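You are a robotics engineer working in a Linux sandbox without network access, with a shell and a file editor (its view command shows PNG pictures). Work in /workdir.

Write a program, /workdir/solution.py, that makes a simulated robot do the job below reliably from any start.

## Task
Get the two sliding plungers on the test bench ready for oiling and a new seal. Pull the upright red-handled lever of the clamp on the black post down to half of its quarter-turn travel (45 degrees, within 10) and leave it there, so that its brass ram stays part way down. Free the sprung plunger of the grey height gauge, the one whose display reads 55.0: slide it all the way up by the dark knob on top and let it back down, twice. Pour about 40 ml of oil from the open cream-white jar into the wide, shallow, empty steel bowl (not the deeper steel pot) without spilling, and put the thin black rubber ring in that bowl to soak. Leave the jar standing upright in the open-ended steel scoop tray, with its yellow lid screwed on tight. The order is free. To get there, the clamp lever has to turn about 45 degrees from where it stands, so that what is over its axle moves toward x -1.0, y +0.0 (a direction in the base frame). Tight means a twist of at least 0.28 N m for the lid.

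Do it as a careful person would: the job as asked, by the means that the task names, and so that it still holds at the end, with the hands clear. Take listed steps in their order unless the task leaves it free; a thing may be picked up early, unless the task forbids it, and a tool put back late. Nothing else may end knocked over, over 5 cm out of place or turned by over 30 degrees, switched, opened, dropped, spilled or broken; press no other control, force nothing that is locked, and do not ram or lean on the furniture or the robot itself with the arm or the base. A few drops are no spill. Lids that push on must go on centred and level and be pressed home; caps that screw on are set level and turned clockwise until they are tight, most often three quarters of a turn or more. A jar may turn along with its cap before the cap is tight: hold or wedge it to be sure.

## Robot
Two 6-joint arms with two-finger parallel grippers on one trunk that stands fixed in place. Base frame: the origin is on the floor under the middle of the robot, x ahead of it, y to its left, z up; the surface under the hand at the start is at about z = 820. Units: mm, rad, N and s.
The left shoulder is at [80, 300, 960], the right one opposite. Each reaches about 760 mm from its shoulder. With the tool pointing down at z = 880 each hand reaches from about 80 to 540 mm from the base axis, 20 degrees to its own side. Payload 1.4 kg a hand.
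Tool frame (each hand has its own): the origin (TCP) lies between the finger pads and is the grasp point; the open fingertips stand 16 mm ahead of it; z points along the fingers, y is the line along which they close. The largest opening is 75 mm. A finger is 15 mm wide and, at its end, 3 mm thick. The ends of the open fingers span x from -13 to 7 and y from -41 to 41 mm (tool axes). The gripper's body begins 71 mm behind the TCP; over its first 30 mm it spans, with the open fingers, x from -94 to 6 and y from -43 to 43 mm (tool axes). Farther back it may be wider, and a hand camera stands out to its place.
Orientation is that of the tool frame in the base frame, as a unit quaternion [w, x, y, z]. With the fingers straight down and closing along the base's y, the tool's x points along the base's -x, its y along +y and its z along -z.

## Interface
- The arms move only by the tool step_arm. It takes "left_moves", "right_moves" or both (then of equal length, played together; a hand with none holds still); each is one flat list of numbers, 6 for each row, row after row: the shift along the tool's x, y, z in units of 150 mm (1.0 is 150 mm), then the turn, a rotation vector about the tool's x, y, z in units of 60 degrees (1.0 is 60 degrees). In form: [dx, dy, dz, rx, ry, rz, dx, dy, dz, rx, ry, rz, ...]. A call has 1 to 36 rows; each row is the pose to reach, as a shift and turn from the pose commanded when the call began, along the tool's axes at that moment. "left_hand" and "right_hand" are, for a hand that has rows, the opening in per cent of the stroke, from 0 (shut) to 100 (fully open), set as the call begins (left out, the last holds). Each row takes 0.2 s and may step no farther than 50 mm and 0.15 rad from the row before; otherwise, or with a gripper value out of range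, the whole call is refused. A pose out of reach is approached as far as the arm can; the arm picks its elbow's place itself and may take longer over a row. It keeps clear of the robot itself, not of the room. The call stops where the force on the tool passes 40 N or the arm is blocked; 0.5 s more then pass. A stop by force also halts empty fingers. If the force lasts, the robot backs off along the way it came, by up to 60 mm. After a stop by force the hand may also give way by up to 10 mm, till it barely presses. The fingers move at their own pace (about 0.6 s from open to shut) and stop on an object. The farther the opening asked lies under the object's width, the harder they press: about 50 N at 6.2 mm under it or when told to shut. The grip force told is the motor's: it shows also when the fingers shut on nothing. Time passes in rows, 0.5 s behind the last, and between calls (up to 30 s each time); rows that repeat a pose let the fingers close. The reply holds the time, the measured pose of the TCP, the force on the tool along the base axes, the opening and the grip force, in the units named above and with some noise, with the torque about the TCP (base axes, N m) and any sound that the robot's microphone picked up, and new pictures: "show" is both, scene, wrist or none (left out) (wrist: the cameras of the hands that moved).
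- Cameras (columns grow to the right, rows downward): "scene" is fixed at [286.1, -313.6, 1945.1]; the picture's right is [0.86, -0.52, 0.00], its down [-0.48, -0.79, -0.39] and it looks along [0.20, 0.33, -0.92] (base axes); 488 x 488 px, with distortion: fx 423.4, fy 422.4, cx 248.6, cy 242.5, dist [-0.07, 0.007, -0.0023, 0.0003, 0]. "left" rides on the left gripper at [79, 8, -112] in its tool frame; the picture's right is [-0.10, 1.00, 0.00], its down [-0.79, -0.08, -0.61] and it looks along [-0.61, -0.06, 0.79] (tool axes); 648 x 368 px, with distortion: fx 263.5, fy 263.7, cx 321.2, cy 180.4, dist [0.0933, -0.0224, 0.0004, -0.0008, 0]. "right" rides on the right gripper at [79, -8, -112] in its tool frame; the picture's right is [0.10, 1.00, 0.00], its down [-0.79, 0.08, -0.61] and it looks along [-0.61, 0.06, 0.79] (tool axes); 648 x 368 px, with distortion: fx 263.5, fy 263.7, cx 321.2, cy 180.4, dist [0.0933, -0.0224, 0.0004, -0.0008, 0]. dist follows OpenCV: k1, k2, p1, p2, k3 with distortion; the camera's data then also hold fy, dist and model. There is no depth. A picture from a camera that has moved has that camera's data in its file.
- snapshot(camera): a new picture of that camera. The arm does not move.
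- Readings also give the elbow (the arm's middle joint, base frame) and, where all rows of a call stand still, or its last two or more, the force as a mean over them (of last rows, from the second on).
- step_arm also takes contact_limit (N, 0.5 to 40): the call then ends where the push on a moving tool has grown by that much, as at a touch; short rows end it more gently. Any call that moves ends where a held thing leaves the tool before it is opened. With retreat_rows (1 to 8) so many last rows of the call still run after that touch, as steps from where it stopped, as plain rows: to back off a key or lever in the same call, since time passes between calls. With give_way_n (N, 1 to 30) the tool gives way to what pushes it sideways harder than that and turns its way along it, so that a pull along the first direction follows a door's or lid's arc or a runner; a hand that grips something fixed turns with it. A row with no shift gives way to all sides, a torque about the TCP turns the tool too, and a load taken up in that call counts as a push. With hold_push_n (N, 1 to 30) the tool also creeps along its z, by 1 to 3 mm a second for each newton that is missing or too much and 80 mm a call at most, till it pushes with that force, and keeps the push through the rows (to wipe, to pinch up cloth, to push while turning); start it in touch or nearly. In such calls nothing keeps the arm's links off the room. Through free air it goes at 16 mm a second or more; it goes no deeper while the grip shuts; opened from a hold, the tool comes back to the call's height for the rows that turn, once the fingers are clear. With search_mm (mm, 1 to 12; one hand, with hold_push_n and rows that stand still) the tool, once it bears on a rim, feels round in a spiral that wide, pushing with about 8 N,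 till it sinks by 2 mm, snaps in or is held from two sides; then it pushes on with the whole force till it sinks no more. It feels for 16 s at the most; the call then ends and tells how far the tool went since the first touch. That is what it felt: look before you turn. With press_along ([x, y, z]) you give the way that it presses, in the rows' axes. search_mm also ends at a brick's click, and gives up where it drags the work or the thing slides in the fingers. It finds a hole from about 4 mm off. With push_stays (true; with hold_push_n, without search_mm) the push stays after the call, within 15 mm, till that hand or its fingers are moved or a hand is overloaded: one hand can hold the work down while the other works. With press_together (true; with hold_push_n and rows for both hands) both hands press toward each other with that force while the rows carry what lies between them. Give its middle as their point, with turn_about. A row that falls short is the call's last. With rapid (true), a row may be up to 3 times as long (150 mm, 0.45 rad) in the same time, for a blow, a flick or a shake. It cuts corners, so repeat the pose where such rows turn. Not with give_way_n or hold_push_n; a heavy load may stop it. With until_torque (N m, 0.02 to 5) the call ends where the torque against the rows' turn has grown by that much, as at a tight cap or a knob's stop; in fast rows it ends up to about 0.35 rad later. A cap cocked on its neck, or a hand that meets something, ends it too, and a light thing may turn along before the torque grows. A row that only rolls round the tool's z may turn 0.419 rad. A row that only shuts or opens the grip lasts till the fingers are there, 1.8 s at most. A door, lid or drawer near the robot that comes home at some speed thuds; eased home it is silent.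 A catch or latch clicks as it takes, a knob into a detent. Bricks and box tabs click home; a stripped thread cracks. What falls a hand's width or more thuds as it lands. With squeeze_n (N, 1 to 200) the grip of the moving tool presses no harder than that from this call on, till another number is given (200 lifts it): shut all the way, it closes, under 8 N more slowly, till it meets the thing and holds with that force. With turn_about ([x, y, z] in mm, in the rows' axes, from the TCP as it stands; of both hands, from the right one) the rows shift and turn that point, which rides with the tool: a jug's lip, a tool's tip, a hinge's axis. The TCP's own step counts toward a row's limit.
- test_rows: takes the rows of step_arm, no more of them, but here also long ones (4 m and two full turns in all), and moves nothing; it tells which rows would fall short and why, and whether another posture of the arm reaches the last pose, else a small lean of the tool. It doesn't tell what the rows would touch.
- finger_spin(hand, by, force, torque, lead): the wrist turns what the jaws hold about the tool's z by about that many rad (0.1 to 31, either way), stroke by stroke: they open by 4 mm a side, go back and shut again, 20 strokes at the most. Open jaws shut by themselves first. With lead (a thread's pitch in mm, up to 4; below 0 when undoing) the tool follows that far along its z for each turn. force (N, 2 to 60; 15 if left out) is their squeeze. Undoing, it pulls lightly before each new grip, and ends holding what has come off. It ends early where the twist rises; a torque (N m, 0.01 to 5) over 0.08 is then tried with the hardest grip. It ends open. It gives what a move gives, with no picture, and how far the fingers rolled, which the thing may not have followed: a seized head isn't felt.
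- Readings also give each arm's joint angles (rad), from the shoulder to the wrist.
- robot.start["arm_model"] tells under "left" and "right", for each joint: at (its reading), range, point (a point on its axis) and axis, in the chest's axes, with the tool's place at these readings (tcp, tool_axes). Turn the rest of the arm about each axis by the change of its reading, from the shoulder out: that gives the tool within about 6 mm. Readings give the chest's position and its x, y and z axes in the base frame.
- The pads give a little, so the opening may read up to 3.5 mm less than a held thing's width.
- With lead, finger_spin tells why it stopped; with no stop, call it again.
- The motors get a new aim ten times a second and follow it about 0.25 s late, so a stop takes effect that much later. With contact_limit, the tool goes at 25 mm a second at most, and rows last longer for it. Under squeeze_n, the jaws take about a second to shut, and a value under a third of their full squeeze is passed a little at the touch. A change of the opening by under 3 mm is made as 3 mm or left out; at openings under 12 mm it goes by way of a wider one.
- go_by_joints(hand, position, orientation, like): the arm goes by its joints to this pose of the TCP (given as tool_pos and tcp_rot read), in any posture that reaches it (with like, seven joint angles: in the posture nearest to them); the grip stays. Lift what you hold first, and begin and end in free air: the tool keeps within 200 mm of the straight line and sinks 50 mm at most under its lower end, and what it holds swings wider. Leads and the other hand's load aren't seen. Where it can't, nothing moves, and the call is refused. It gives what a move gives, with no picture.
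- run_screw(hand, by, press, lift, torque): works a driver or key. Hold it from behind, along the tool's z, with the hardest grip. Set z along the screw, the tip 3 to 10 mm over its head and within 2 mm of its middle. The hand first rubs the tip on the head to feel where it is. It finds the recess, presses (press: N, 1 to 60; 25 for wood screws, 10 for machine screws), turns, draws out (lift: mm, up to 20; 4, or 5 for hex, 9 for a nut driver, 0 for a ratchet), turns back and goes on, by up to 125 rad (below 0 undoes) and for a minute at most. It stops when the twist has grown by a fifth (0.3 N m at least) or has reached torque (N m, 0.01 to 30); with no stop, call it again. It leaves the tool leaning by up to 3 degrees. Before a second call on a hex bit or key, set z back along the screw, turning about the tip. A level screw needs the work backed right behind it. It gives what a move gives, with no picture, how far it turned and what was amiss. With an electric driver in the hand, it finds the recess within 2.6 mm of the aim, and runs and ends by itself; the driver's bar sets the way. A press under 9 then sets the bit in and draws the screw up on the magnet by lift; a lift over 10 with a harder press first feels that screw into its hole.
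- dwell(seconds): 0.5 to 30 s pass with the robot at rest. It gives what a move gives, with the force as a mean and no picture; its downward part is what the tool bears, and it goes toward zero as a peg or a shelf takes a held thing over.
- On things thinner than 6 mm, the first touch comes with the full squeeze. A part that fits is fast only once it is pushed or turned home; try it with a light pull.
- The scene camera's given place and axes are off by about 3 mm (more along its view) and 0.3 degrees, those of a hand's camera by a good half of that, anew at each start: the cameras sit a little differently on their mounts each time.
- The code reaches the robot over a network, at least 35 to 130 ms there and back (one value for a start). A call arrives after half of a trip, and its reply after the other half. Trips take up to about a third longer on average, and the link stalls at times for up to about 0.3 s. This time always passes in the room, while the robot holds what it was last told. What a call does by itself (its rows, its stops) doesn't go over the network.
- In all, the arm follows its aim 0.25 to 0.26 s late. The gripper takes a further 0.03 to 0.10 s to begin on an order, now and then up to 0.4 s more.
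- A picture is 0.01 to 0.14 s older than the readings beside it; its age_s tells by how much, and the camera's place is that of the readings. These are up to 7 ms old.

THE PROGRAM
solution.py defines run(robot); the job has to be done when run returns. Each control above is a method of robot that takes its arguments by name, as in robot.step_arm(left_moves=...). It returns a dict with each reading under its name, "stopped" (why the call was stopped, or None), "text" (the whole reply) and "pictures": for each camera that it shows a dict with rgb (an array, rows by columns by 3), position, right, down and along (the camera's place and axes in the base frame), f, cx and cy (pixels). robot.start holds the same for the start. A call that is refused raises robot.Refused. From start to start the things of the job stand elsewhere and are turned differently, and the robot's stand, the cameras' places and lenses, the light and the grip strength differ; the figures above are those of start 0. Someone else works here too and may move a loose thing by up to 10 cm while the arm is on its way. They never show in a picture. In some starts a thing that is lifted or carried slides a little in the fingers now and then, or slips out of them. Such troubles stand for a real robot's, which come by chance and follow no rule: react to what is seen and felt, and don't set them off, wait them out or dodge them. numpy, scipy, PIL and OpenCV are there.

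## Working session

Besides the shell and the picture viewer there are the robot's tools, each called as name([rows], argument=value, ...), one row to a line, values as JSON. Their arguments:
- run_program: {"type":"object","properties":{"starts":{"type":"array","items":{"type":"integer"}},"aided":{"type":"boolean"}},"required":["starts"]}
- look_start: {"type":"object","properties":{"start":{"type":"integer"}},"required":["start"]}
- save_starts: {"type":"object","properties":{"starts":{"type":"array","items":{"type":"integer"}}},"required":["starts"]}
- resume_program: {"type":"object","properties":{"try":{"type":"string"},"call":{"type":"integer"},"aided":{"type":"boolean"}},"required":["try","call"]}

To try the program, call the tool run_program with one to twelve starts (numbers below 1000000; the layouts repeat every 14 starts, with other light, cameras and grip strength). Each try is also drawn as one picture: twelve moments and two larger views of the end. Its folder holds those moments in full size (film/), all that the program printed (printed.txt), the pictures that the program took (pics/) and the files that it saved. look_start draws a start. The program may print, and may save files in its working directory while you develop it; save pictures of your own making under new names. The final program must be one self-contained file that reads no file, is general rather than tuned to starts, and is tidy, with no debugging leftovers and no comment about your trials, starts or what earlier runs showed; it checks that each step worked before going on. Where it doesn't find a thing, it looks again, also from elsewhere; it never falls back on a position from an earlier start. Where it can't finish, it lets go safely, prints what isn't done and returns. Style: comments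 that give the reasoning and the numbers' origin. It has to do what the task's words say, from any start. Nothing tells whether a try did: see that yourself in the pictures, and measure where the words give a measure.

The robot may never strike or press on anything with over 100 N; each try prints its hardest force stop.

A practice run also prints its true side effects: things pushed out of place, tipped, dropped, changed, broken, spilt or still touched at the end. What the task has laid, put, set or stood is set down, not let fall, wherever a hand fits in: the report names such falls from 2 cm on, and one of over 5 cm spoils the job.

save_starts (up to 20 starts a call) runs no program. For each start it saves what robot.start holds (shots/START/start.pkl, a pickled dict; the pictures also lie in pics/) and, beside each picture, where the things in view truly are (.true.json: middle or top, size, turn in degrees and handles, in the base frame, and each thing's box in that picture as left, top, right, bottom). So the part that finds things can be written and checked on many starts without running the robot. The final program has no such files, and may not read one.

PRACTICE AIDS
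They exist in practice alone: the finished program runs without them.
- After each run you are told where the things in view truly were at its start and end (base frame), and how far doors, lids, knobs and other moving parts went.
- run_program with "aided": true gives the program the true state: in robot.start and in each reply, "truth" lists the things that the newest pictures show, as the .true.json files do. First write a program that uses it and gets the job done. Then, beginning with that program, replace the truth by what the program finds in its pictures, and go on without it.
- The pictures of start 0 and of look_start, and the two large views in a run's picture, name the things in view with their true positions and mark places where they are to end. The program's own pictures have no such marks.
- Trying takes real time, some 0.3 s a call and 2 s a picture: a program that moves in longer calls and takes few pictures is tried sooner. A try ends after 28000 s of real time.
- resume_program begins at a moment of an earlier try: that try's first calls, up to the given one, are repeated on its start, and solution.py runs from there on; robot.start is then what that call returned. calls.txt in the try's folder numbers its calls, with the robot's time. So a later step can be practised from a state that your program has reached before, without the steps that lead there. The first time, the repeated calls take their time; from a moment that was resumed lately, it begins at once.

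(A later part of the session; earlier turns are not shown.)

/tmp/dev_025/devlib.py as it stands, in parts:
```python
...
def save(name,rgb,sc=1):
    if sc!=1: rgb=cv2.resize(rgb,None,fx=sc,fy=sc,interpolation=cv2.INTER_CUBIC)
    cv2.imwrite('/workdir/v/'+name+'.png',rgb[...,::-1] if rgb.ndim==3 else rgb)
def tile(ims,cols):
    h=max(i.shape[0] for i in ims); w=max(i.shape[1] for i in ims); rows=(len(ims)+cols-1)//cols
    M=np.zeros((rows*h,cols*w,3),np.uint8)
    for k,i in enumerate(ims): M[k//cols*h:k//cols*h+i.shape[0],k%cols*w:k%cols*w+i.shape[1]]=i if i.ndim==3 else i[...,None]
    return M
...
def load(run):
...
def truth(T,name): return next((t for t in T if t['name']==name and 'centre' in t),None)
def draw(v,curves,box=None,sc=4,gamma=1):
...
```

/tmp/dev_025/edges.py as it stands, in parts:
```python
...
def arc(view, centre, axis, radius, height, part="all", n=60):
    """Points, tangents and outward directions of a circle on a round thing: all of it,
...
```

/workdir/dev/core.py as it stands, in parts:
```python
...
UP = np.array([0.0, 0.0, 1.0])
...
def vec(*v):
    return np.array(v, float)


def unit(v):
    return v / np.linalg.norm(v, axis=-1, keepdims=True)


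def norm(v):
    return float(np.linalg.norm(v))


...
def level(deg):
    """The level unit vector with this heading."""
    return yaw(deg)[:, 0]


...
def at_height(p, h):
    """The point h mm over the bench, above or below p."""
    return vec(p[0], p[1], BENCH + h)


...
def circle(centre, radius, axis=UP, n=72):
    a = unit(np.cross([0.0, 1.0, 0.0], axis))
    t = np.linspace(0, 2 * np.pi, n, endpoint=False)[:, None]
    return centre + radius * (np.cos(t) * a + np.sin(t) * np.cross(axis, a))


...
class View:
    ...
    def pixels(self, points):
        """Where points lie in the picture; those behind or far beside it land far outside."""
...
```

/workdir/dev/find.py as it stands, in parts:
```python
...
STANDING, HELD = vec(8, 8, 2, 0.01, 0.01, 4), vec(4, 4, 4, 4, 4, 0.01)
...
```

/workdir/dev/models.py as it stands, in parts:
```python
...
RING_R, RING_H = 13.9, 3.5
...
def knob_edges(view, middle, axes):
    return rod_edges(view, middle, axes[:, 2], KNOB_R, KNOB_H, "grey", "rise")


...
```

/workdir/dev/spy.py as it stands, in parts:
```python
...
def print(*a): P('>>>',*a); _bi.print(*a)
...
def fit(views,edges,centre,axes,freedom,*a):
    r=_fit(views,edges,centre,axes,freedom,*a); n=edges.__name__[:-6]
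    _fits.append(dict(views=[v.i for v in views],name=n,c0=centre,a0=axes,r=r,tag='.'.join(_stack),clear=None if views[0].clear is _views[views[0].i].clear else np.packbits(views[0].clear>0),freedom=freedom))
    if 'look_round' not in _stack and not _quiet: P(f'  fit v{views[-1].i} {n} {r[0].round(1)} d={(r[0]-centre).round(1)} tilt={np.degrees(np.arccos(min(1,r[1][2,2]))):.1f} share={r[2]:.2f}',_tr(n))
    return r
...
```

```bash
cd /workdir/dev; ls ../runs | tail -20; grep -h "fit v.* knob\|fit v.* lever" ../runs/027_start57/out.txt ../runs/027_start68/out.txt | cut -c1-200; cat t62.py; cat t63.py; sed -n '/free_plunger/,/pull_lever/p' ../runs/027_start68/out.txt | cut -c1-170 | head -50
```

```text
025_start51
025_start52
025_start54
025_start55
026_start43
026_start45
026_start51
026_start52
027_start56
027_start57
027_start58
027_start59
027_start60
027_start61
027_start62
027_start63
027_start64
027_start65
027_start66
027_start68
  fit v75 knob [ 681.3  120.7 1068.8] d=[ 4.3  3.2 -0.2] tilt=0.0 share=0.61 c=[670.0, 110.0, 1030.0] n=-0.0
  fit v76 knob [ 686.2  119.5 1069.6] d=[ 5.  -1.2  0.8] tilt=0.0 share=0.46 c=[670.0, 110.0, 1030.0] n=-0.0
  fit v77 knob [ 685.6  121.3 1069.5] d=[-0.6  1.8 -0.1] tilt=0.0 share=0.36 c=[670.0, 110.0, 1030.0] n=-0.0
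  fit v78 knob [ 677.9  119.3 1070.1] d=[0.9 1.8 1.1] tilt=0.0 share=0.47 c=[670.0, 110.0, 1030.0] n=-0.0
  fit v79 knob [ 680.1  119.3 1070.1] d=[ 2.2 -0.   0. ] tilt=0.0 share=0.44 c=[670.0, 110.0, 1030.0] n=-0.0
  fit v80 knob [ 679.7  119.3 1069.6] d=[-0.4  0.  -0.5] tilt=0.0 share=0.33 c=[670.0, 110.0, 1030.0] n=-0.0
  fit v81 knob [ 679.1  119.7 1067.9] d=[ 2.1  2.2 -1.1] tilt=0.0 share=0.40 c=[670.0, 110.0, 1030.0] n=-0.0
  fit v82 knob [ 679.7  119.4 1068. ] d=[ 0.6 -0.3  0. ] tilt=0.0 share=0.37 c=[670.0, 110.0, 1030.0] n=-0.0
  fit v83 knob [ 679.3  119.2 1067.7] d=[ 0.2 -0.4 -0.3] tilt=0.0 share=0.37 c=[670.0, 110.0, 1030.0] n=-0.0
  fit v84 knob [ 677.9  114.5 1069.1] d=[ 0.9 -3.   0.1] tilt=0.0 share=0.73 c=[670.0, 110.0, 1030.0] n=-0.0
  fit v85 knob [ 678.9  113.9 1069.3] d=[ 1.  -0.6  0.2] tilt=0.0 share=0.76 c=[670.0, 110.0, 1030.0] n=-0.0
  fit v86 knob [ 681.2  113.8 1069.3] d=[ 2.3 -0.1  0. ] tilt=0.0 share=0.79 c=[670.0, 110.0, 1030.0] n=-0.0
  fit v87 knob [ 681.2  113.2 1070.8] d=[ 0.1 -0.6  1.4] tilt=0.0 share=0.50 c=[670.0, 110.0, 1030.0] n=-0.0
  fit v88 knob [ 681.2  111.7 1070.7] d=[ 0.  -2.1  1.4] tilt=0.0 share=0.73 c=[670.0, 110.0, 1030.0] n=-0.0
  fit v89 lever [ 693.7 -206.1 1109.9] d=[ 1.2 -1.1  1.9] tilt=0.0 share=0.93 c=[688.0, -208.0, 1068.0] n=0.0
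  fit v90 lever [ 692.2 -206.1 1109.6] d=[-1.6 -0.  -0.3] tilt=0.0 share=0.54 c=[688.0, -208.0, 1068.0] n=0.0
  fit v91 lever [ 692.9 -207.7 1108.9] d=[ 0.7 -1.5 -0.8] tilt=0.0 share=0.76 c=[688.0, -208.0, 1068.0] n=0.0
  fit v120 knob [ 675.7   65.7 1068.9] d=[ 1.2  3.2 -0.1] tilt=0.0 share=0.75 c=[670.0, 60.0, 1030.0] n=-0.0
  fit v121 knob [ 685.1   62.3 1068.8] d=[ 9.4 -3.4 -0.1] tilt=0.0 share=0.91 c=[670.0, 60.0, 1030.0] n=-0.0
  fit v122 knob [ 688.5   60.8 1069.5] d=[ 3.4 -1.5  0.7] tilt=0.0 share=0.56 c=[670.0, 60.0, 1030.0] n=-0.0
  fit v123 knob [ 688.    60.9 1071.9] d=[-0.5  0.1  2.4] tilt=0.0 share=0.94 c=[670.0, 60.0, 1030.0] n=-0.0
  fit v124 knob [ 687.9   60.5 1071.9] d=[-0.6 -0.4  2.4] tilt=0.0 share=0.98 c=[670.0, 60.0, 1030.0] n=-0.0
  fit v125 lever [ 697.9 -254.3 1106.3] d=[ 2.9  3.2 -1.7] tilt=0.0 share=0.90 c=[688.0, -258.0, 1068.0] n=0.0
  fit v126 lever [ 697.9 -254.4 1106.3] d=[ 0. -0.  0.] tilt=0.0 share=0.64 c=[688.0, -258.0, 1068.0] n=0.0
  fit v127 lever [ 696.1 -256.2 1106.4] d=[-1.8 -1.9  0. ] tilt=0.0 share=0.71 c=[688.0, -258.0, 1068.0] n=0.0
from devlib import *
ims=[]
def crop(r,i,name,w,sc,gamma=.6):
    d=L[r]; v=d['V'][i]; f=[f for f in d['fits'] if f['views'][-1]==i and f['name']==name][0]
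    E=globals()[name+'_edges'](v,*f['r'][:2]); uv=v.pixels(f['r'][0])[0].astype(int)
    box=(max(0,uv[0]-w),max(0,uv[1]-w),uv[0]+w,uv[1]+w)
    ims.append(draw(v,[e[0][0][::2] for e in E],box,sc,gamma))
L={r:load('027_start%d'%r) for r in(57,68)}
for i in(75,77,80,86): crop(57,i,'knob',40,4)
for i in(21,22,44): crop(68,i,'ring',40,4)
crop(68,122,'knob',40,4)
save('a',tile(ims,4))
from devlib import *
import re
R=[]
for r in sorted(glob.glob('/workdir/runs/02[6-9]_*')+glob.glob('/workdir/runs/03*')):
    t=open(r+'/out.txt').read(); d=load(r)
    ev=re.findall(r'OIL \S+ (\S+)|HOLD aimed (\S+) believed (\S+) .*t=(\d+)',t)
    holds=[e for e in d['plays'] if e['tag'].endswith('tip_out') and len(e['qs'])>=25 and np.allclose(e['qs'][-1],e['qs'][-20])]
    k=0
    for a,b in zip(ev,ev[1:]):
        if a[1] and b[0]:
            e=holds[k]; k+=1; v=next(v for v in d['V'] if v.call==e['call']+2)
            f=[f for f in d['fits'] if f['name']=='jar' and 'watch' in f['tag'] and f['views'][-1]==v.i-1]
            f=max(f,key=lambda f:f['r'][2]); vp=d['V'][v.i-1]; T=lambda x:v.R@vp.R.T@x
            c=v.o+T(f['r'][0]-vp.o); g=fit([v],jar_edges,c,T(f['r'][1]),HELD); tl=np.degrees(np.arccos(g[1][2,2]))
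            tr=truth(v.truth,'assembly oil jar')
            R.append([float(b[0])-oil_kept(x) for x in(float(a[1]),float(a[2]),tl,float(a[3]))])
            print(r[-10:],a[1:],'%.1f %.2f'%(tl,g[2]),np.round(R[-1],1),tr['yaw'])
R=np.array(R); print(R.mean(0),R.std(0))
[329 t491.2] free_plunger
[329 t491.2] home_in left  [ 674.5   62.5 1069. ]  
    331 l n1 p=[ 549.4  111.4 1105.8] e=[1.  0.1 0.6] F=[ 3. -2.  1.] o=60.0
  fit v120 knob [ 675.7   65.7 1068.9] d=[ 1.2  3.2 -0.1] tilt=0.0 share=0.75 c=[670.0, 60.0, 1030.0] n=-0.0
    333 l n3 p=[ 603.9   96.7 1088.1] e=[ 0.2  3.1 -1.6] F=[-4.  1. -1.] o=60.0
  fit v121 knob [ 685.1   62.3 1068.8] d=[ 9.4 -3.4 -0.1] tilt=0.0 share=0.91 c=[670.0, 60.0, 1030.0] n=-0.0
    335 l n3 p=[ 649.    76.9 1083.3] e=[-0.1  0.6  4.1] F=[-11.   2.  -4.] o=60.0
  fit v122 knob [ 688.5   60.8 1069.5] d=[ 3.4 -1.5  0.7] tilt=0.0 share=0.56 c=[670.0, 60.0, 1030.0] n=-0.0
    337 l n6 p=[ 688.2   59.7 1068.9] e=[-0.3 -1.1 -0.6] F=[-9.  4. -3.] o=60.0
    338 l n6 p=[ 688.3   58.8 1067.9] e=[ 0.1 -0.9 -1. ] F=[-7.  3. -0.] o=18.6
    ['heard: thud']
    339 l n13 p=[ 689.7   61.6 1108.6] e=[  1.1   0.7 -20.9] F=[ 1. -1. -1.] o=18.6
    340 l n4 p=[ 689.7   61.7 1109.3] e=[  1.2   0.8 -32.2] F=[ 3. -2. -3.] o=18.6
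    341 l n14 p=[ 689.    61.8 1068.6] e=[0.5 1.  3. ] F=[ 6. -3.  4.] o=18.6
    342 l n6 p=[ 688.8   61.7 1067.7] e=[0.4 1.2 2.2] F=[ 3. -1.  1.] o=60.0
    343 l n5 p=[ 652.7   75.7 1074.7] e=[ 0.2  0.9 -5.2] F=[ 7. -4.  2.] o=60.0
  fit v123 knob [ 688.    60.9 1071.9] d=[-0.5  0.1  2.4] tilt=0.0 share=0.94 c=[670.0, 60.0, 1030.0] n=-0.0
    345 l n5 p=[ 687.9   60.1 1073.8] e=[-0.7 -0.7  4.3] F=[-11.   4.  -3.] o=60.0
    346 l n6 p=[ 687.4   59.4 1073.9] e=[-0.5 -0.7  0.1] F=[-4.  2. -0.] o=18.6
    347 l n12 p=[ 689.2   61.8 1110.1] e=[  0.7   0.9 -19.4] F=[-6.  2. -5.] o=18.6
    348 l n4 p=[ 688.8   61.7 1113.4] e=[  0.3   0.8 -28.1] F=[ 6. -3. -0.] o=18.6
    349 l n14 p=[ 688.6   61.6 1074. ] e=[0.  0.8 8.5] F=[ 1. -1.  3.] o=18.6
    350 l n6 p=[ 688.    61.1 1073.2] e=[-0.4  0.7  7.6] F=[-3.  1. -1.] o=59.4
    351 l n5 p=[ 652.2   75.  1077.4] e=[-0.3  0.2 -2.5] F=[ 8. -2.  3.] o=59.4
  fit v124 knob [ 687.9   60.5 1071.9] d=[-0.6 -0.4  2.4] tilt=0.0 share=0.98 c=[670.0, 60.0, 1030.0] n=-0.0
    353 l n9 p=[ 565.2  110.2 1109.5] e=[2.8 0.3 5.5] F=[ 3. -2.  1.] o=59.4
[354 t536.6] pull_lever
```

```bash
cd /workdir/dev; grep -h -B1 "heard" ../runs/027_*/out.txt ../runs/026_*/out.txt | grep heard | sort | uniq -c; grep -h -A1 "heard" ../runs/027_*/out.txt | cut -c1-110 | head -60
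cat > t70.py <<'E'
from devlib import *
for r in sorted(glob.glob('/workdir/runs/02[67]_*')):
    d=load(r); V=d['V']
    for name in ('knob','lever'):
        F=[f for f in d['fits'] if f['name']==name and f['tag'].endswith('home_in')][:3]
        mid=F[0]['c0']; out=[]
        for f in F:
            vs=[V[i] for i in f['views']]; side=unit(np.cross(UP,mid-vs[-1].o))
            fits=[fit(vs,globals()[name+'_edges'],mid+a*side,np.eye(3),vec(5,5,2,.01,.01,.01),(5,3,2,2)) for a in (0,-4,4,-8,8)]
            b=max(fits,key=lambda f:f[2]-0.003*norm(f[0]-mid))
            if b[2]>=.4: mid=b[0]
            out.append('%s %.2f (old %.2f)'%(b[0].round(1),b[2],f['r'][2]))
        print(r[-2:],name,*out,sep=' | ')
E
python t70.py
```

```text
     31     ['heard: thud']
    ['heard: thud']
    257 l n12 p=[ 624.2   58.3 1109.3] e=[ -0.2  -2.9 -17.9] F=[-6.  3. -6.] o=19.2
--
    ['heard: thud']
    265 l n12 p=[ 623.5   58.  1108.3] e=[ -0.9  -3.2 -19. ] F=[-7.  4. -7.] o=19.6
--
    ['heard: thud']
    271 l n12 p=[ 681.2  113.3 1111.8] e=[  0.1  -0.5 -17.7] F=[-11.   5.  -8.] o=19.9
--
    ['heard: thud']
    279 l n12 p=[ 681.2  112.8 1113.1] e=[  0.1  -1.  -16.3] F=[-11.   5.  -7.] o=19.9
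--
    ['heard: thud']
    338 l n13 p=[ 681.1   59.5 1107.8] e=[  0.2  -3.3 -19.8] F=[-9.  4. -8.] o=19.5
--
    ['heard: thud']
    346 l n12 p=[ 682.2   62.3 1112.9] e=[  1.3  -0.5 -14.6] F=[-11.   4.  -8.] o=19.5
--
    ['heard: thud']
    255 l n12 p=[ 679.3  108.5 1110. ] e=[ -3.8  -2.6 -19.4] F=[-10.   4.  -6.] o=19.2
--
    ['heard: thud']
    263 l n12 p=[ 682.6  111.7 1113.5] e=[ -0.5   0.5 -16. ] F=[-10.   2.  -7.] o=18.9
--
    ['heard: thud']
    274 l n13 p=[ 686.2  108.3 1110.9] e=[  2.1   0.2 -18.5] F=[-8.  2. -7.] o=19.0
--
    ['heard: thud']
    282 l n12 p=[ 686.3  110.4 1112.4] e=[  2.2   2.3 -17. ] F=[-9.  2. -7.] o=19.4
--
    ['heard: thud']
    292 l n12 p=[ 673.    62.4 1109.6] e=[  0.8  -1.4 -17.7] F=[-9.  3. -7.] o=20.1
--
    ['heard: thud']
    300 l n12 p=[ 673.    62.  1112.7] e=[  0.8  -1.8 -14.6] F=[-9.  3. -7.] o=20.1
--
    ['heard: thud']
    254 l n12 p=[ 681.1   59.8 1107.7] e=[  0.1  -2.1 -18.2] F=[-10.   5.  -7.] o=20.2
--
    ['heard: thud']
    262 l n12 p=[ 681.1   60.2 1110.4] e=[  0.   -1.7 -15.5] F=[-10.   5.  -7.] o=20.0
--
    ['heard: thud']
    242 l n12 p=[ 689.5  104.5 1109.4] e=[  1.1  -2.1 -17.6] F=[-10.   4.  -7.] o=18.9
--
    ['heard: thud']
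    250 l n12 p=[ 687.9  104.4 1110.4] e=[ -0.5  -2.2 -16.6] F=[-10.   4.  -7.] o=19.1
--
    ['heard: thud']
    249 l n13 p=[ 682.8   55.9 1111.9] e=[  0.4  -0.6 -18.4] F=[-7.  3. -5.] o=19.4
--
    ['heard: thud']
    257 l n12 p=[ 683.5   59.7 1116.1] e=[  1.1   3.2 -14.1] F=[-13.   5.  -8.] o=19.6
--
    ['heard: thud']
    275 l n12 p=[ 672.2   70.6 1108. ] e=[  0.7  -0.9 -19.3] F=[-11.   3.  -7.] o=20.1
--
    ['heard: thud']
    283 l n12 p=[ 671.4   70.9 1112.3] e=[ -0.1  -0.5 -14.9] F=[-11.   4.  -7.] o=19.9
--
43 | knob | [ 664.5  115.6 1068.2] 0.77 (old 0.77) | [ 666.6  114.7 1068.2] 0.66 (old 0.66) | [ 671.5  110.9 1069.1] 0.77 (old 0.76)
43 | lever | [ 683.6 -204.  1109.3] 0.83 (old 0.83) | [ 680.2 -204.2 1109.3] 0.82 (old 0.82) | [ 679.8 -204.5 1109.3] 0.71 (old 0.74)
45 | knob | [ 671.4  118.9 1068.4] 0.66 (old 0.66) | [ 681.5  115.8 1069.2] 0.95 (old 0.94) | [ 682.6  115.2 1069.4] 0.87 (old 0.86)
45 | lever | [ 686.2 -200.  1107.3] 0.98 (old 0.98) | [ 685.3 -200.1 1107.1] 0.69 (old 0.67) | [ 687.  -202.5 1106.9] 0.77 (old 0.76)
51 | knob | [ 679.1   67.9 1068.3] 0.83 (old 0.81) | [ 681.7   67.  1067.8] 0.79 (old 0.79) | [ 686.2   67.1 1068.1] 0.96 (old 0.96)
51 | lever | [ 698.2 -251.  1105.5] 0.98 (old 0.98) | [ 692.8 -250.7 1105.5] 0.85 (old 0.86) | [ 691.9 -250.3 1105.4] 0.79 (old 0.78)
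52 | knob | [ 621.1   61.5 1068. ] 0.69 (old 0.69) | [ 627.7   58.2 1068.9] 0.78 (old 0.78) | [ 629.2   56.8 1069.2] 0.82 (old 0.81)
52 | lever | [ 637.1 -255.2 1108. ] 0.93 (old 0.93) | [ 636.4 -255.3 1107.8] 0.61 (old 0.57) | [ 632.2 -257.7 1108.2] 0.73 (old 0.58)
56 | knob | [ 617.7   63.8 1067.2] 0.75 (old 0.75) | [ 624.6   58.6 1066.8] 0.61 (old 0.48) | [ 626.7   57.5 1067.6] 0.62 (old 0.59)
56 | lever | [ 637.3 -253.4 1106.4] 1.00 (old 1.00) | [ 637.4 -253.5 1106.4] 0.77 (old 0.77) | [ 636.7 -255.4 1106.5] 0.76 (old 0.76)
57 | knob | [ 678.6  109.5 1069. ] 0.77 (old 0.61) | [ 688.6  108.4 1070.2] 0.68 (old 0.46) | [ 686.7  107.9 1070.4] 0.71 (old 0.36)
57 | lever | [ 693.6 -206.1 1109.9] 0.93 (old 0.93) | [ 688.6 -207.7 1109.5] 0.59 (old 0.54) | [ 685.9 -208.  1108.9] 0.77 (old 0.76)
58 | knob | [ 670.4   67.9 1067.6] 0.78 (old 0.78) | [ 675.3   65.6 1068. ] 0.76 (old 0.77) | [ 676.6   61.4 1067.5] 0.61 (old 0.59)
58 | lever | [ 694.8 -255.8 1107.5] 0.89 (old 0.89) | [ 694.4 -255.8 1107.6] 0.77 (old 0.73) | [ 691.8 -256.1 1107.7] 0.69 (old 0.69)
59 | knob | [ 670.8  114.1 1068.2] 0.89 (old 0.89) | [ 676.9  112.7 1068.6] 0.81 (old 0.80) | [ 683.1  111.1 1069.5] 0.66 (old 0.67)
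59 | lever | [ 686.  -205.6 1107.5] 0.98 (old 0.98) | [ 685.2 -205.8 1107.3] 0.71 (old 0.71) | [ 681.  -208.5 1107.7] 0.77 (old 0.67)
60 | knob | [ 675.7  110.4 1071.3] 0.95 (old 0.95) | [ 681.9  108.5 1071.7] 0.76 (old 0.76) | [ 684.1  108.1 1069.3] 0.85 (old 0.85)
60 | lever | [ 695.3 -212.2 1108.6] 0.98 (old 0.98) | [ 688.3 -212.1 1107.8] 0.77 (old 0.77) | [ 687.3 -211.6 1107.7] 0.75 (old 0.75)
61 | knob | [ 670.2   63.8 1068.7] 0.85 (old 0.85) | [ 680.3   61.  1068.7] 0.82 (old 0.72) | [ 676.5   61.9 1068. ] 0.78 (old 0.79)
61 | lever | [ 690.2 -254.8 1107.5] 0.92 (old 0.92) | [ 690.1 -254.8 1107.3] 0.56 (old 0.56) | [ 687.8 -258.1 1107.1] 0.74 (old 0.72)
62 | knob | [ 676.7   65.6 1066.4] 0.71 (old 0.69) | [ 684.1   62.7 1065.8] 0.81 (old 0.71) | [ 683.9   60.4 1066.6] 0.62 (old 0.57)
62 | lever | [ 698.9 -252.6 1105.8] 0.93 (old 0.91) | [ 699.3 -252.6 1105.9] 0.60 (old 0.59) | [ 697.3 -254.6 1106. ] 0.73 (old 0.71)
63 | knob | [ 675.1  110.1 1066.6] 0.75 (old 0.72) | [ 684.6  107.7 1066.4] 0.88 (old 0.87) | [ 688.5  106.6 1066.9] 0.68 (old 0.68)
63 | lever | [ 694.5 -209.5 1107.8] 1.00 (old 0.98) | [ 693.4 -209.5 1107.5] 0.71 (old 0.70) | [ 694.6 -211.6 1107.4] 0.70 (old 0.67)
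64 | knob | [ 677.1   60.  1068.3] 0.75 (old 0.75) | [ 684.8   56.4 1069.6] 0.86 (old 0.84) | [ 682.5   56.4 1070.2] 0.73 (old 0.73)
64 | lever | [ 694.1 -260.7 1106.5] 0.98 (old 0.98) | [ 692.9 -260.6 1106.2] 0.75 (old 0.74) | [ 693.4 -263.1 1106.1] 0.71 (old 0.68)
65 | knob | [ 665.2   70.5 1066.8] 0.83 (old 0.83) | [ 671.4   68.4 1066.8] 0.68 (old 0.68) | [ 671.5   71.5 1067.2] 0.74 (old 0.74)
65 | lever | [ 686.7 -247.8 1105.9] 1.00 (old 0.98) | [ 681.4 -248.3 1105.8] 0.84 (old 0.80) | [ 678.3 -248.7 1105.3] 0.78 (old 0.78)
66 | knob | [ 619.5   58.8 1067. ] 0.80 (old 0.78) | [ 623.6   57.  1066.9] 0.79 (old 0.72) | [ 627.5   55.8 1067.9] 0.65 (old 0.65)
66 | lever | [ 637.1 -258.  1107. ] 1.00 (old 1.00) | [ 636.5 -258.1 1107.1] 0.84 (old 0.78) | [ 636.3 -257.8 1107.3] 0.72 (old 0.74)
68 | knob | [ 675.7   65.7 1068.9] 0.75 (old 0.75) | [ 684.8   62.4 1068.8] 0.91 (old 0.91) | [ 682.7   60.2 1069.2] 0.62 (old 0.56)
68 | lever | [ 697.5 -254.3 1106.3] 0.90 (old 0.90) | [ 698.  -254.3 1106.3] 0.67 (old 0.64) | [ 696.2 -256.2 1106.4] 0.71 (old 0.71)
```

```bash
cd /workdir/dev; cat > t71.py <<'E'
from devlib import *
ims=[]
for r in ('027_start57','027_start68','027_start56','027_start58','027_start62'):
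    d=load(r); V=d['V']; name='knob'
    F=[f for f in d['fits'] if f['name']==name and f['tag'].endswith('home_in')][:3]
    mid=F[0]['c0']
    for f in F:
        vs=[V[i] for i in f['views']]; side=unit(np.cross(UP,mid-vs[-1].o))
        fits=[fit(vs,knob_edges,mid+a*side,np.eye(3),vec(5,5,2,.01,.01,.01),(5,3,2,2)) for a in (0,-4,4,-8,8)]
        b=max(fits,key=lambda f:f[2]-0.003*norm(f[0]-mid)); mid=b[0]
        v=vs[-1]; E=knob_edges(v,mid,np.eye(3)); uv=v.pixels(mid)[0].astype(int); w=40
        ims.append(draw(v,[e[0][0][::2] for e in E],(uv[0]-w,max(0,uv[1]-w),uv[0]+w,uv[1]+w),3,.6))
save('a',tile([ims[3*j+i] for i in range(3) for j in range(5)],5))
E
python t71.py
```

```text
(no output)
```

View /workdir/v/a.png

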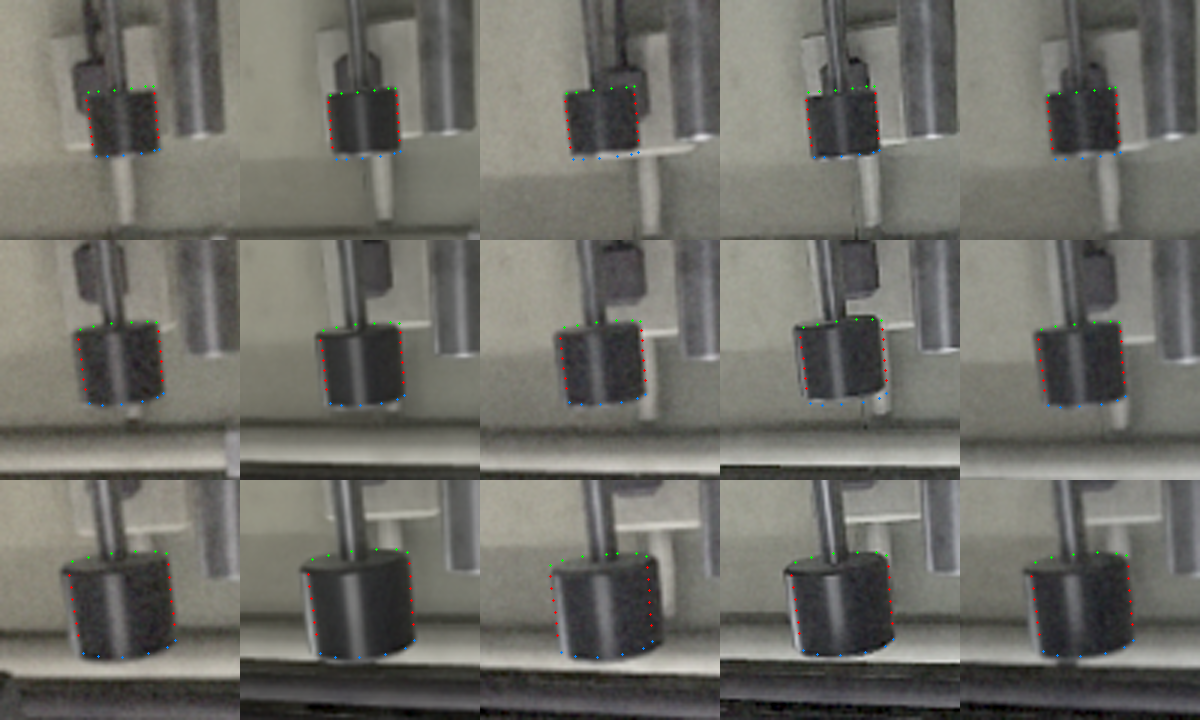

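```bash
cd /workdir/dev; grep -n "ring\|>>>\|found" ../runs/027_start68/out.txt | cut -c1-190 | head -40; cat > t72.py <<'E'
from devlib import *
ims=[]
d=load('027_start68'); V=d['V']
for f in d['fits']:
    if f['name']=='ring' and f['views'][-1]<30:
        v=V[f['views'][-1]]; uv=v.pixels(f['r'][0])[0].astype(int); w=40
        print(f['views'],f['tag'],f['r'][0].round(1),round(f['r'][2],2))
        im=draw(v,[circle(f['r'][0],RING_R,n=8)],(max(0,uv[0]-w),max(0,uv[1]-w),uv[0]+w,uv[1]+w),3,.8); ims.append(im)
save('a',tile(ims[:15],5))
E
python t72.py
```

```text
3:  found [('ring', True, array([ 389., -206.])), ('lid', True, array([391.,  33.])), ('jar', True, array([455., -39.])), ('bowl', True, array([ 509., -200.])), ('tray', True, array([355., 2
4:[47 t66.0] soak_ring
5:[47 t66.0] take_ring
6:[47 t66.0] approach right ring  13.9
8:  fit v21 ring [ 387.  -205.   819.8] d=[-1.5  0.9 -0.2] tilt=0.0 share=0.41 c=[385.0, -212.0, 822.0] t=0
10:  fit v22 ring [ 386.7 -203.6  820.3] d=[-0.4  1.4  0.3] tilt=0.0 share=0.37 c=[385.0, -212.0, 822.0] t=0
11:  fit v22 ring [ 386.7 -203.6  820.3] d=[-0.4  1.4  0.3] tilt=0.0 share=0.37 c=[385.0, -212.0, 822.0] t=0
12:  fit v23 ring [ 386.6 -206.4  820. ] d=[-0.5 -1.4  0. ] tilt=0.0 share=0.34 c=[385.0, -212.0, 822.0] t=0
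13:  fit v22 ring [ 459.6 -197.5  820. ] d=[0. 0. 0.] tilt=0.0 share=0.00 c=[385.0, -212.0, 822.0] t=0
14:  fit v23 ring [ 460.4 -197.7  820. ] d=[ 0.8 -0.2  0. ] tilt=0.0 share=0.46 c=[385.0, -212.0, 822.0] t=0
15:>>> trouble: the ring is not where it was
19:  fit v24 ring [ 460.4 -197.8  820. ] d=[ 0. -0.  0.] tilt=0.0 share=0.01 c=[385.0, -212.0, 822.0] t=0
25:  found [('ring', True, array([ 388., -206.])), ('lid', True, array([391.,  34.])), ('jar', True, array([457., -42.])), ('bowl', True, array([ 508., -201.])), ('tray', True, array([357., 
26:[92 t145.3] soak_ring
29:  fit v42 ring [ 482.1 -168.2  820. ] d=[ 1.3 -2.3 -0. ] tilt=0.0 share=0.08 c=[385.0, -212.0, 822.0] t=0
30:  fit v42 ring [ 527.7 -164.   820. ] d=[ 0.6 -3.  -0. ] tilt=0.0 share=0.06 c=[385.0, -212.0, 822.0] t=0
31:  fit v42 ring [ 464.5 -199.7  820. ] d=[0. 0. 0.] tilt=0.0 share=0.00 c=[385.0, -212.0, 822.0] t=0
32:[95 t154.5] take_ring
33:[95 t154.5] approach right ring  13.9
35:  fit v43 ring [ 386.7 -204.5  820. ] d=[-1.1  1.8  0. ] tilt=0.0 share=0.52 c=[385.0, -212.0, 822.0] t=0
37:  fit v44 ring [ 387.  -203.6  820. ] d=[0.3 0.8 0. ] tilt=0.0 share=0.38 c=[385.0, -212.0, 822.0] t=0
38:  fit v44 ring [ 387.  -203.6  820. ] d=[-1.   0.9 -0. ] tilt=0.0 share=0.38 c=[385.0, -212.0, 822.0] t=0
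39:  fit v45 ring [ 386.4 -206.1  820. ] d=[-1.6 -1.6  0. ] tilt=0.0 share=0.32 c=[385.0, -212.0, 822.0] t=0
40:  fit v44 ring [ 414.9 -203.9  820.1] d=[0.7 3.1 0.1] tilt=0.0 share=0.06 c=[385.0, -212.0, 822.0] t=0
41:  fit v45 ring [ 414.3 -206.6  820. ] d=[ 0.1  0.4 -0. ] tilt=0.0 share=0.13 c=[385.0, -212.0, 822.0] t=0
42:  fit v44 ring [ 460.5 -195.7  820. ] d=[0. 0. 0.] tilt=0.0 share=0.00 c=[385.0, -212.0, 822.0] t=0
43:  fit v45 ring [ 460.5 -194.9  820. ] d=[-0.   0.8 -0. ] tilt=0.0 share=0.45 c=[385.0, -212.0, 822.0] t=0
44:>>> trouble: the ring is not where it was
48:  fit v46 ring [ 460.5 -194.9  820. ] d=[ 0. -0.  0.] tilt=0.0 share=0.00 c=[385.0, -212.0, 822.0] t=0
54:  found [('ring', True, array([ 387., -207.])), ('lid', True, array([392.,  31.])), ('jar', True, array([455., -40.])), ('bowl', True, array([ 507., -200.])), ('tray', True, array([356., 
55:[140 t214.5] soak_ring
58:  fit v64 ring [ 499.4 -235.5  820. ] d=[-1.1  2.3 -0. ] tilt=0.0 share=0.05 c=[385.0, -212.0, 822.0] t=0
59:  fit v64 ring [ 475.9 -174.7  819.9] d=[-2.1 -5.6 -0.1] tilt=0.0 share=0.13 c=[385.0, -212.0, 822.0] t=0
60:  fit v64 ring [ 524.3 -162.3  820. ] d=[ 0.  -1.9 -0. ] tilt=0.0 share=0.05 c=[385.0, -212.0, 822.0] t=0
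61:[143 t223.3] take_ring
62:[143 t223.3] approach right ring  -13.9
64:  fit v65 ring [ 388.4 -208.1  819.8] d=[ 1.2 -1.6 -0.2] tilt=0.0 share=0.80 c=[385.0, -212.0, 822.0] t=0
66:  fit v66 ring [ 388.2 -208.   819.9] d=[-0.2  0.1 -0.1] tilt=0.0 share=0.73 c=[385.0, -212.0, 822.0] t=0
70:[151 t234.5] shut_on right ring
83:  fit v68 ring [ 504.7 -197.6  819.7] d=[-0.9  0.3 -0.3] tilt=0.0 share=0.62 c=[499.0, -202.0, 826.0] t=0
[12] check_places.look_round [ 388.6 -206.   819.7] 0.77
[11] check_places.look_round [ 387.2 -207.1  819.6] 0.92
[17] check_places.look_round [ 386.1 -207.4  819.9] 0.67
[21] soak_ring.take_ring.approach.see [ 387.  -205.   819.8] 0.41
[22] soak_ring.take_ring.approach.see [ 386.7 -203.6  820.3] 0.37
[22] soak_ring.take_ring.approach.see [ 386.7 -203.6  820.3] 0.37
[23] soak_ring.take_ring.approach.see [ 386.6 -206.4  820. ] 0.34
[22] soak_ring.take_ring.approach.see [ 459.6 -197.5  820. ] 0.0
[23] soak_ring.take_ring.approach.see [ 460.4 -197.7  820. ] 0.46
[24] check_places [ 460.4 -197.8  820. ] 0.01
```

View /workdir/v/a.png

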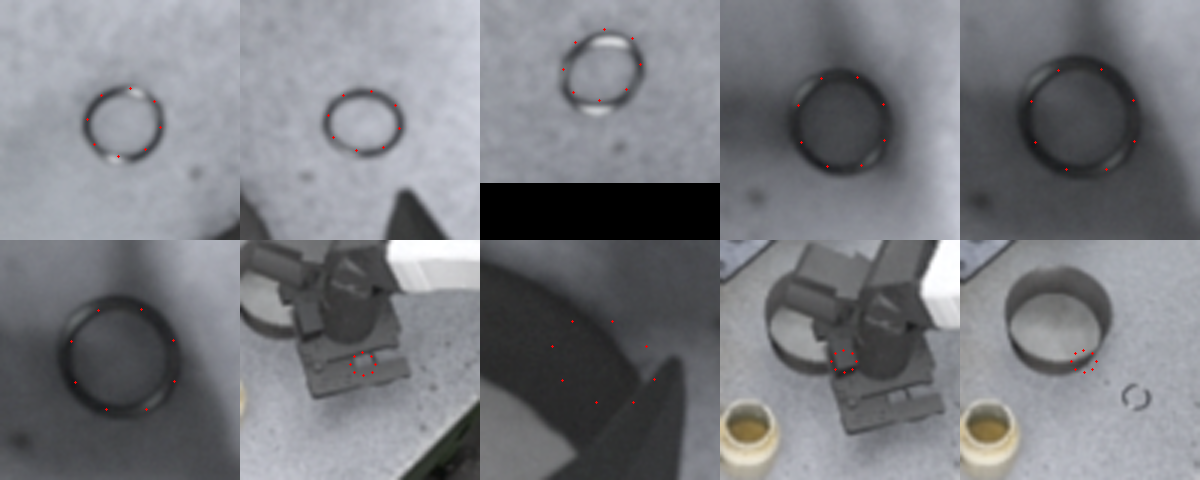

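```bash
cd /workdir/dev; cat > t73.py <<'E'
from devlib import *
def ring2(view,foot,axes):
    return [(arc(view, foot, axes[:, 2], RING_R + way * RING_H / 2, RING_H / 2, n=36), "black", kind)
            for way, kind in ((-1, "fall"), (1, "rise"))]
rng=np.random.default_rng(0); T=[];Fp=[]
for r in sorted(glob.glob('/workdir/runs/02[567]_*')):
    d=load(r); V=d['V']
    for f in d['fits']:
        if f['name']=='ring' and f['r'][2]>.3 and V[f['views'][-1]].arm:
            v=V[f['views'][-1]]; tr=truth(v.truth,'rubber o-ring')
            if tr is None or norm((f['r'][0]-tr['centre'])[:2])>20: continue
            g=fit([v],ring2,f['c0'],np.eye(3),STANDING); dist=norm(v.o-f['r'][0])
            T.append([dist,f['r'][2],g[2],norm(g[0]-f['r'][0]),'bowl' in f['tag'] or f['r'][0][2]>0 and 'take' not in f['tag'] and 'look_round' not in f['tag']])
            if dist<260:
              for k in range(3):
                c=f['c0']+level(rng.uniform(0,360))*rng.uniform(35,90)
                Fp.append([dist,fit([v],ring_edges,c,np.eye(3),STANDING)[2],fit([v],ring2,c,np.eye(3),STANDING)[2]])
T=np.array(T);Fp=np.array(Fp)
for lo,hi in ((0,215),(215,260),(260,300),(300,350),(350,600)):
  for b in (0,1):
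    t=T[(T[:,0]>lo)&(T[:,0]<=hi)&(T[:,4]==b)]
    if len(t): print(lo,hi,b,len(t),'old',np.percentile(t[:,1],[0,10,50]),'new',np.percentile(t[:,2],[0,10,50]),'diff',np.percentile(t[:,3],[50,90,100]))
print('false',len(Fp),np.percentile(Fp[:,1],[50,90,99,100]),np.percentile(Fp[:,2],[50,90,99,100]))
E
python t73.py
```

```text
0 215 0 33 old [0.36 0.37 0.73] new [0.62 0.67 0.87] diff [1.26 1.46 1.79]
0 215 1 10 old [0.67 0.76 0.96] new [0.6  0.61 0.63] diff [2.31 2.54 2.72]
215 260 0 19 old [0.7  0.8  0.85] new [0.79 0.85 0.94] diff [1.04 1.35 1.44]
215 260 1 28 old [0.58 0.67 0.8 ] new [0.75 0.82 0.9 ] diff [1.73 2.04 2.8 ]
260 300 0 42 old [0.41 0.77 0.87] new [0.59 0.75 0.95] diff [1.03 1.27 1.78]
300 350 0 54 old [0.67 0.77 0.92] new [0.62 0.71 0.91] diff [0.7  1.31 1.75]
350 600 0 19 old [0.6  0.83 0.9 ] new [0.61 0.79 0.87] diff [0.52 1.21 1.57]
false 270 [0.   0.09 0.2  0.28] [0.01 0.09 0.19 0.29]
```

```bash
cd /workdir/dev; cat > t74.py <<'E'
from devlib import *
def ring2(view,foot,axes):
    return [(arc(view, foot, axes[:, 2], RING_R + way * RING_H / 2, RING_H / 2, n=36), "black", kind)
            for way, kind in ((-1, "fall"), (1, "rise"))]
rng=np.random.default_rng(0); T=[];Fp=[]
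for r in sorted(glob.glob('/workdir/runs/02[567]_*')):
    d=load(r); V=d['V']; v=next(v for v in V if v.arm is None); tr=truth(d['truth0'],'rubber o-ring')
    if tr is None: continue
    c=at_height(tr['centre'],0); a=fit([v],ring_edges,c,np.eye(3),STANDING); c=a[0]
    T.append([fit([v],e,c+[1,1,0],np.eye(3),STANDING/3,(2,2))[2] for e in (ring_edges,ring2)])
    for k in range(20):
        c=at_height((rng.uniform(250,550),rng.uniform(-300,300)),0)
        Fp.append([fit([v],e,c,np.eye(3),STANDING)[2] for e in (ring_edges,ring2)])
print(np.percentile(T,[0,10,50],axis=0)); print(np.percentile(Fp,[50,90,99,100],axis=0))
E
python t74.py
```

```text
[[0.69 0.56]
 [0.86 0.75]
 [1.   1.  ]]
[[0.03 0.07]
 [0.22 0.18]
 [0.42 0.29]
 [1.   1.  ]]
```

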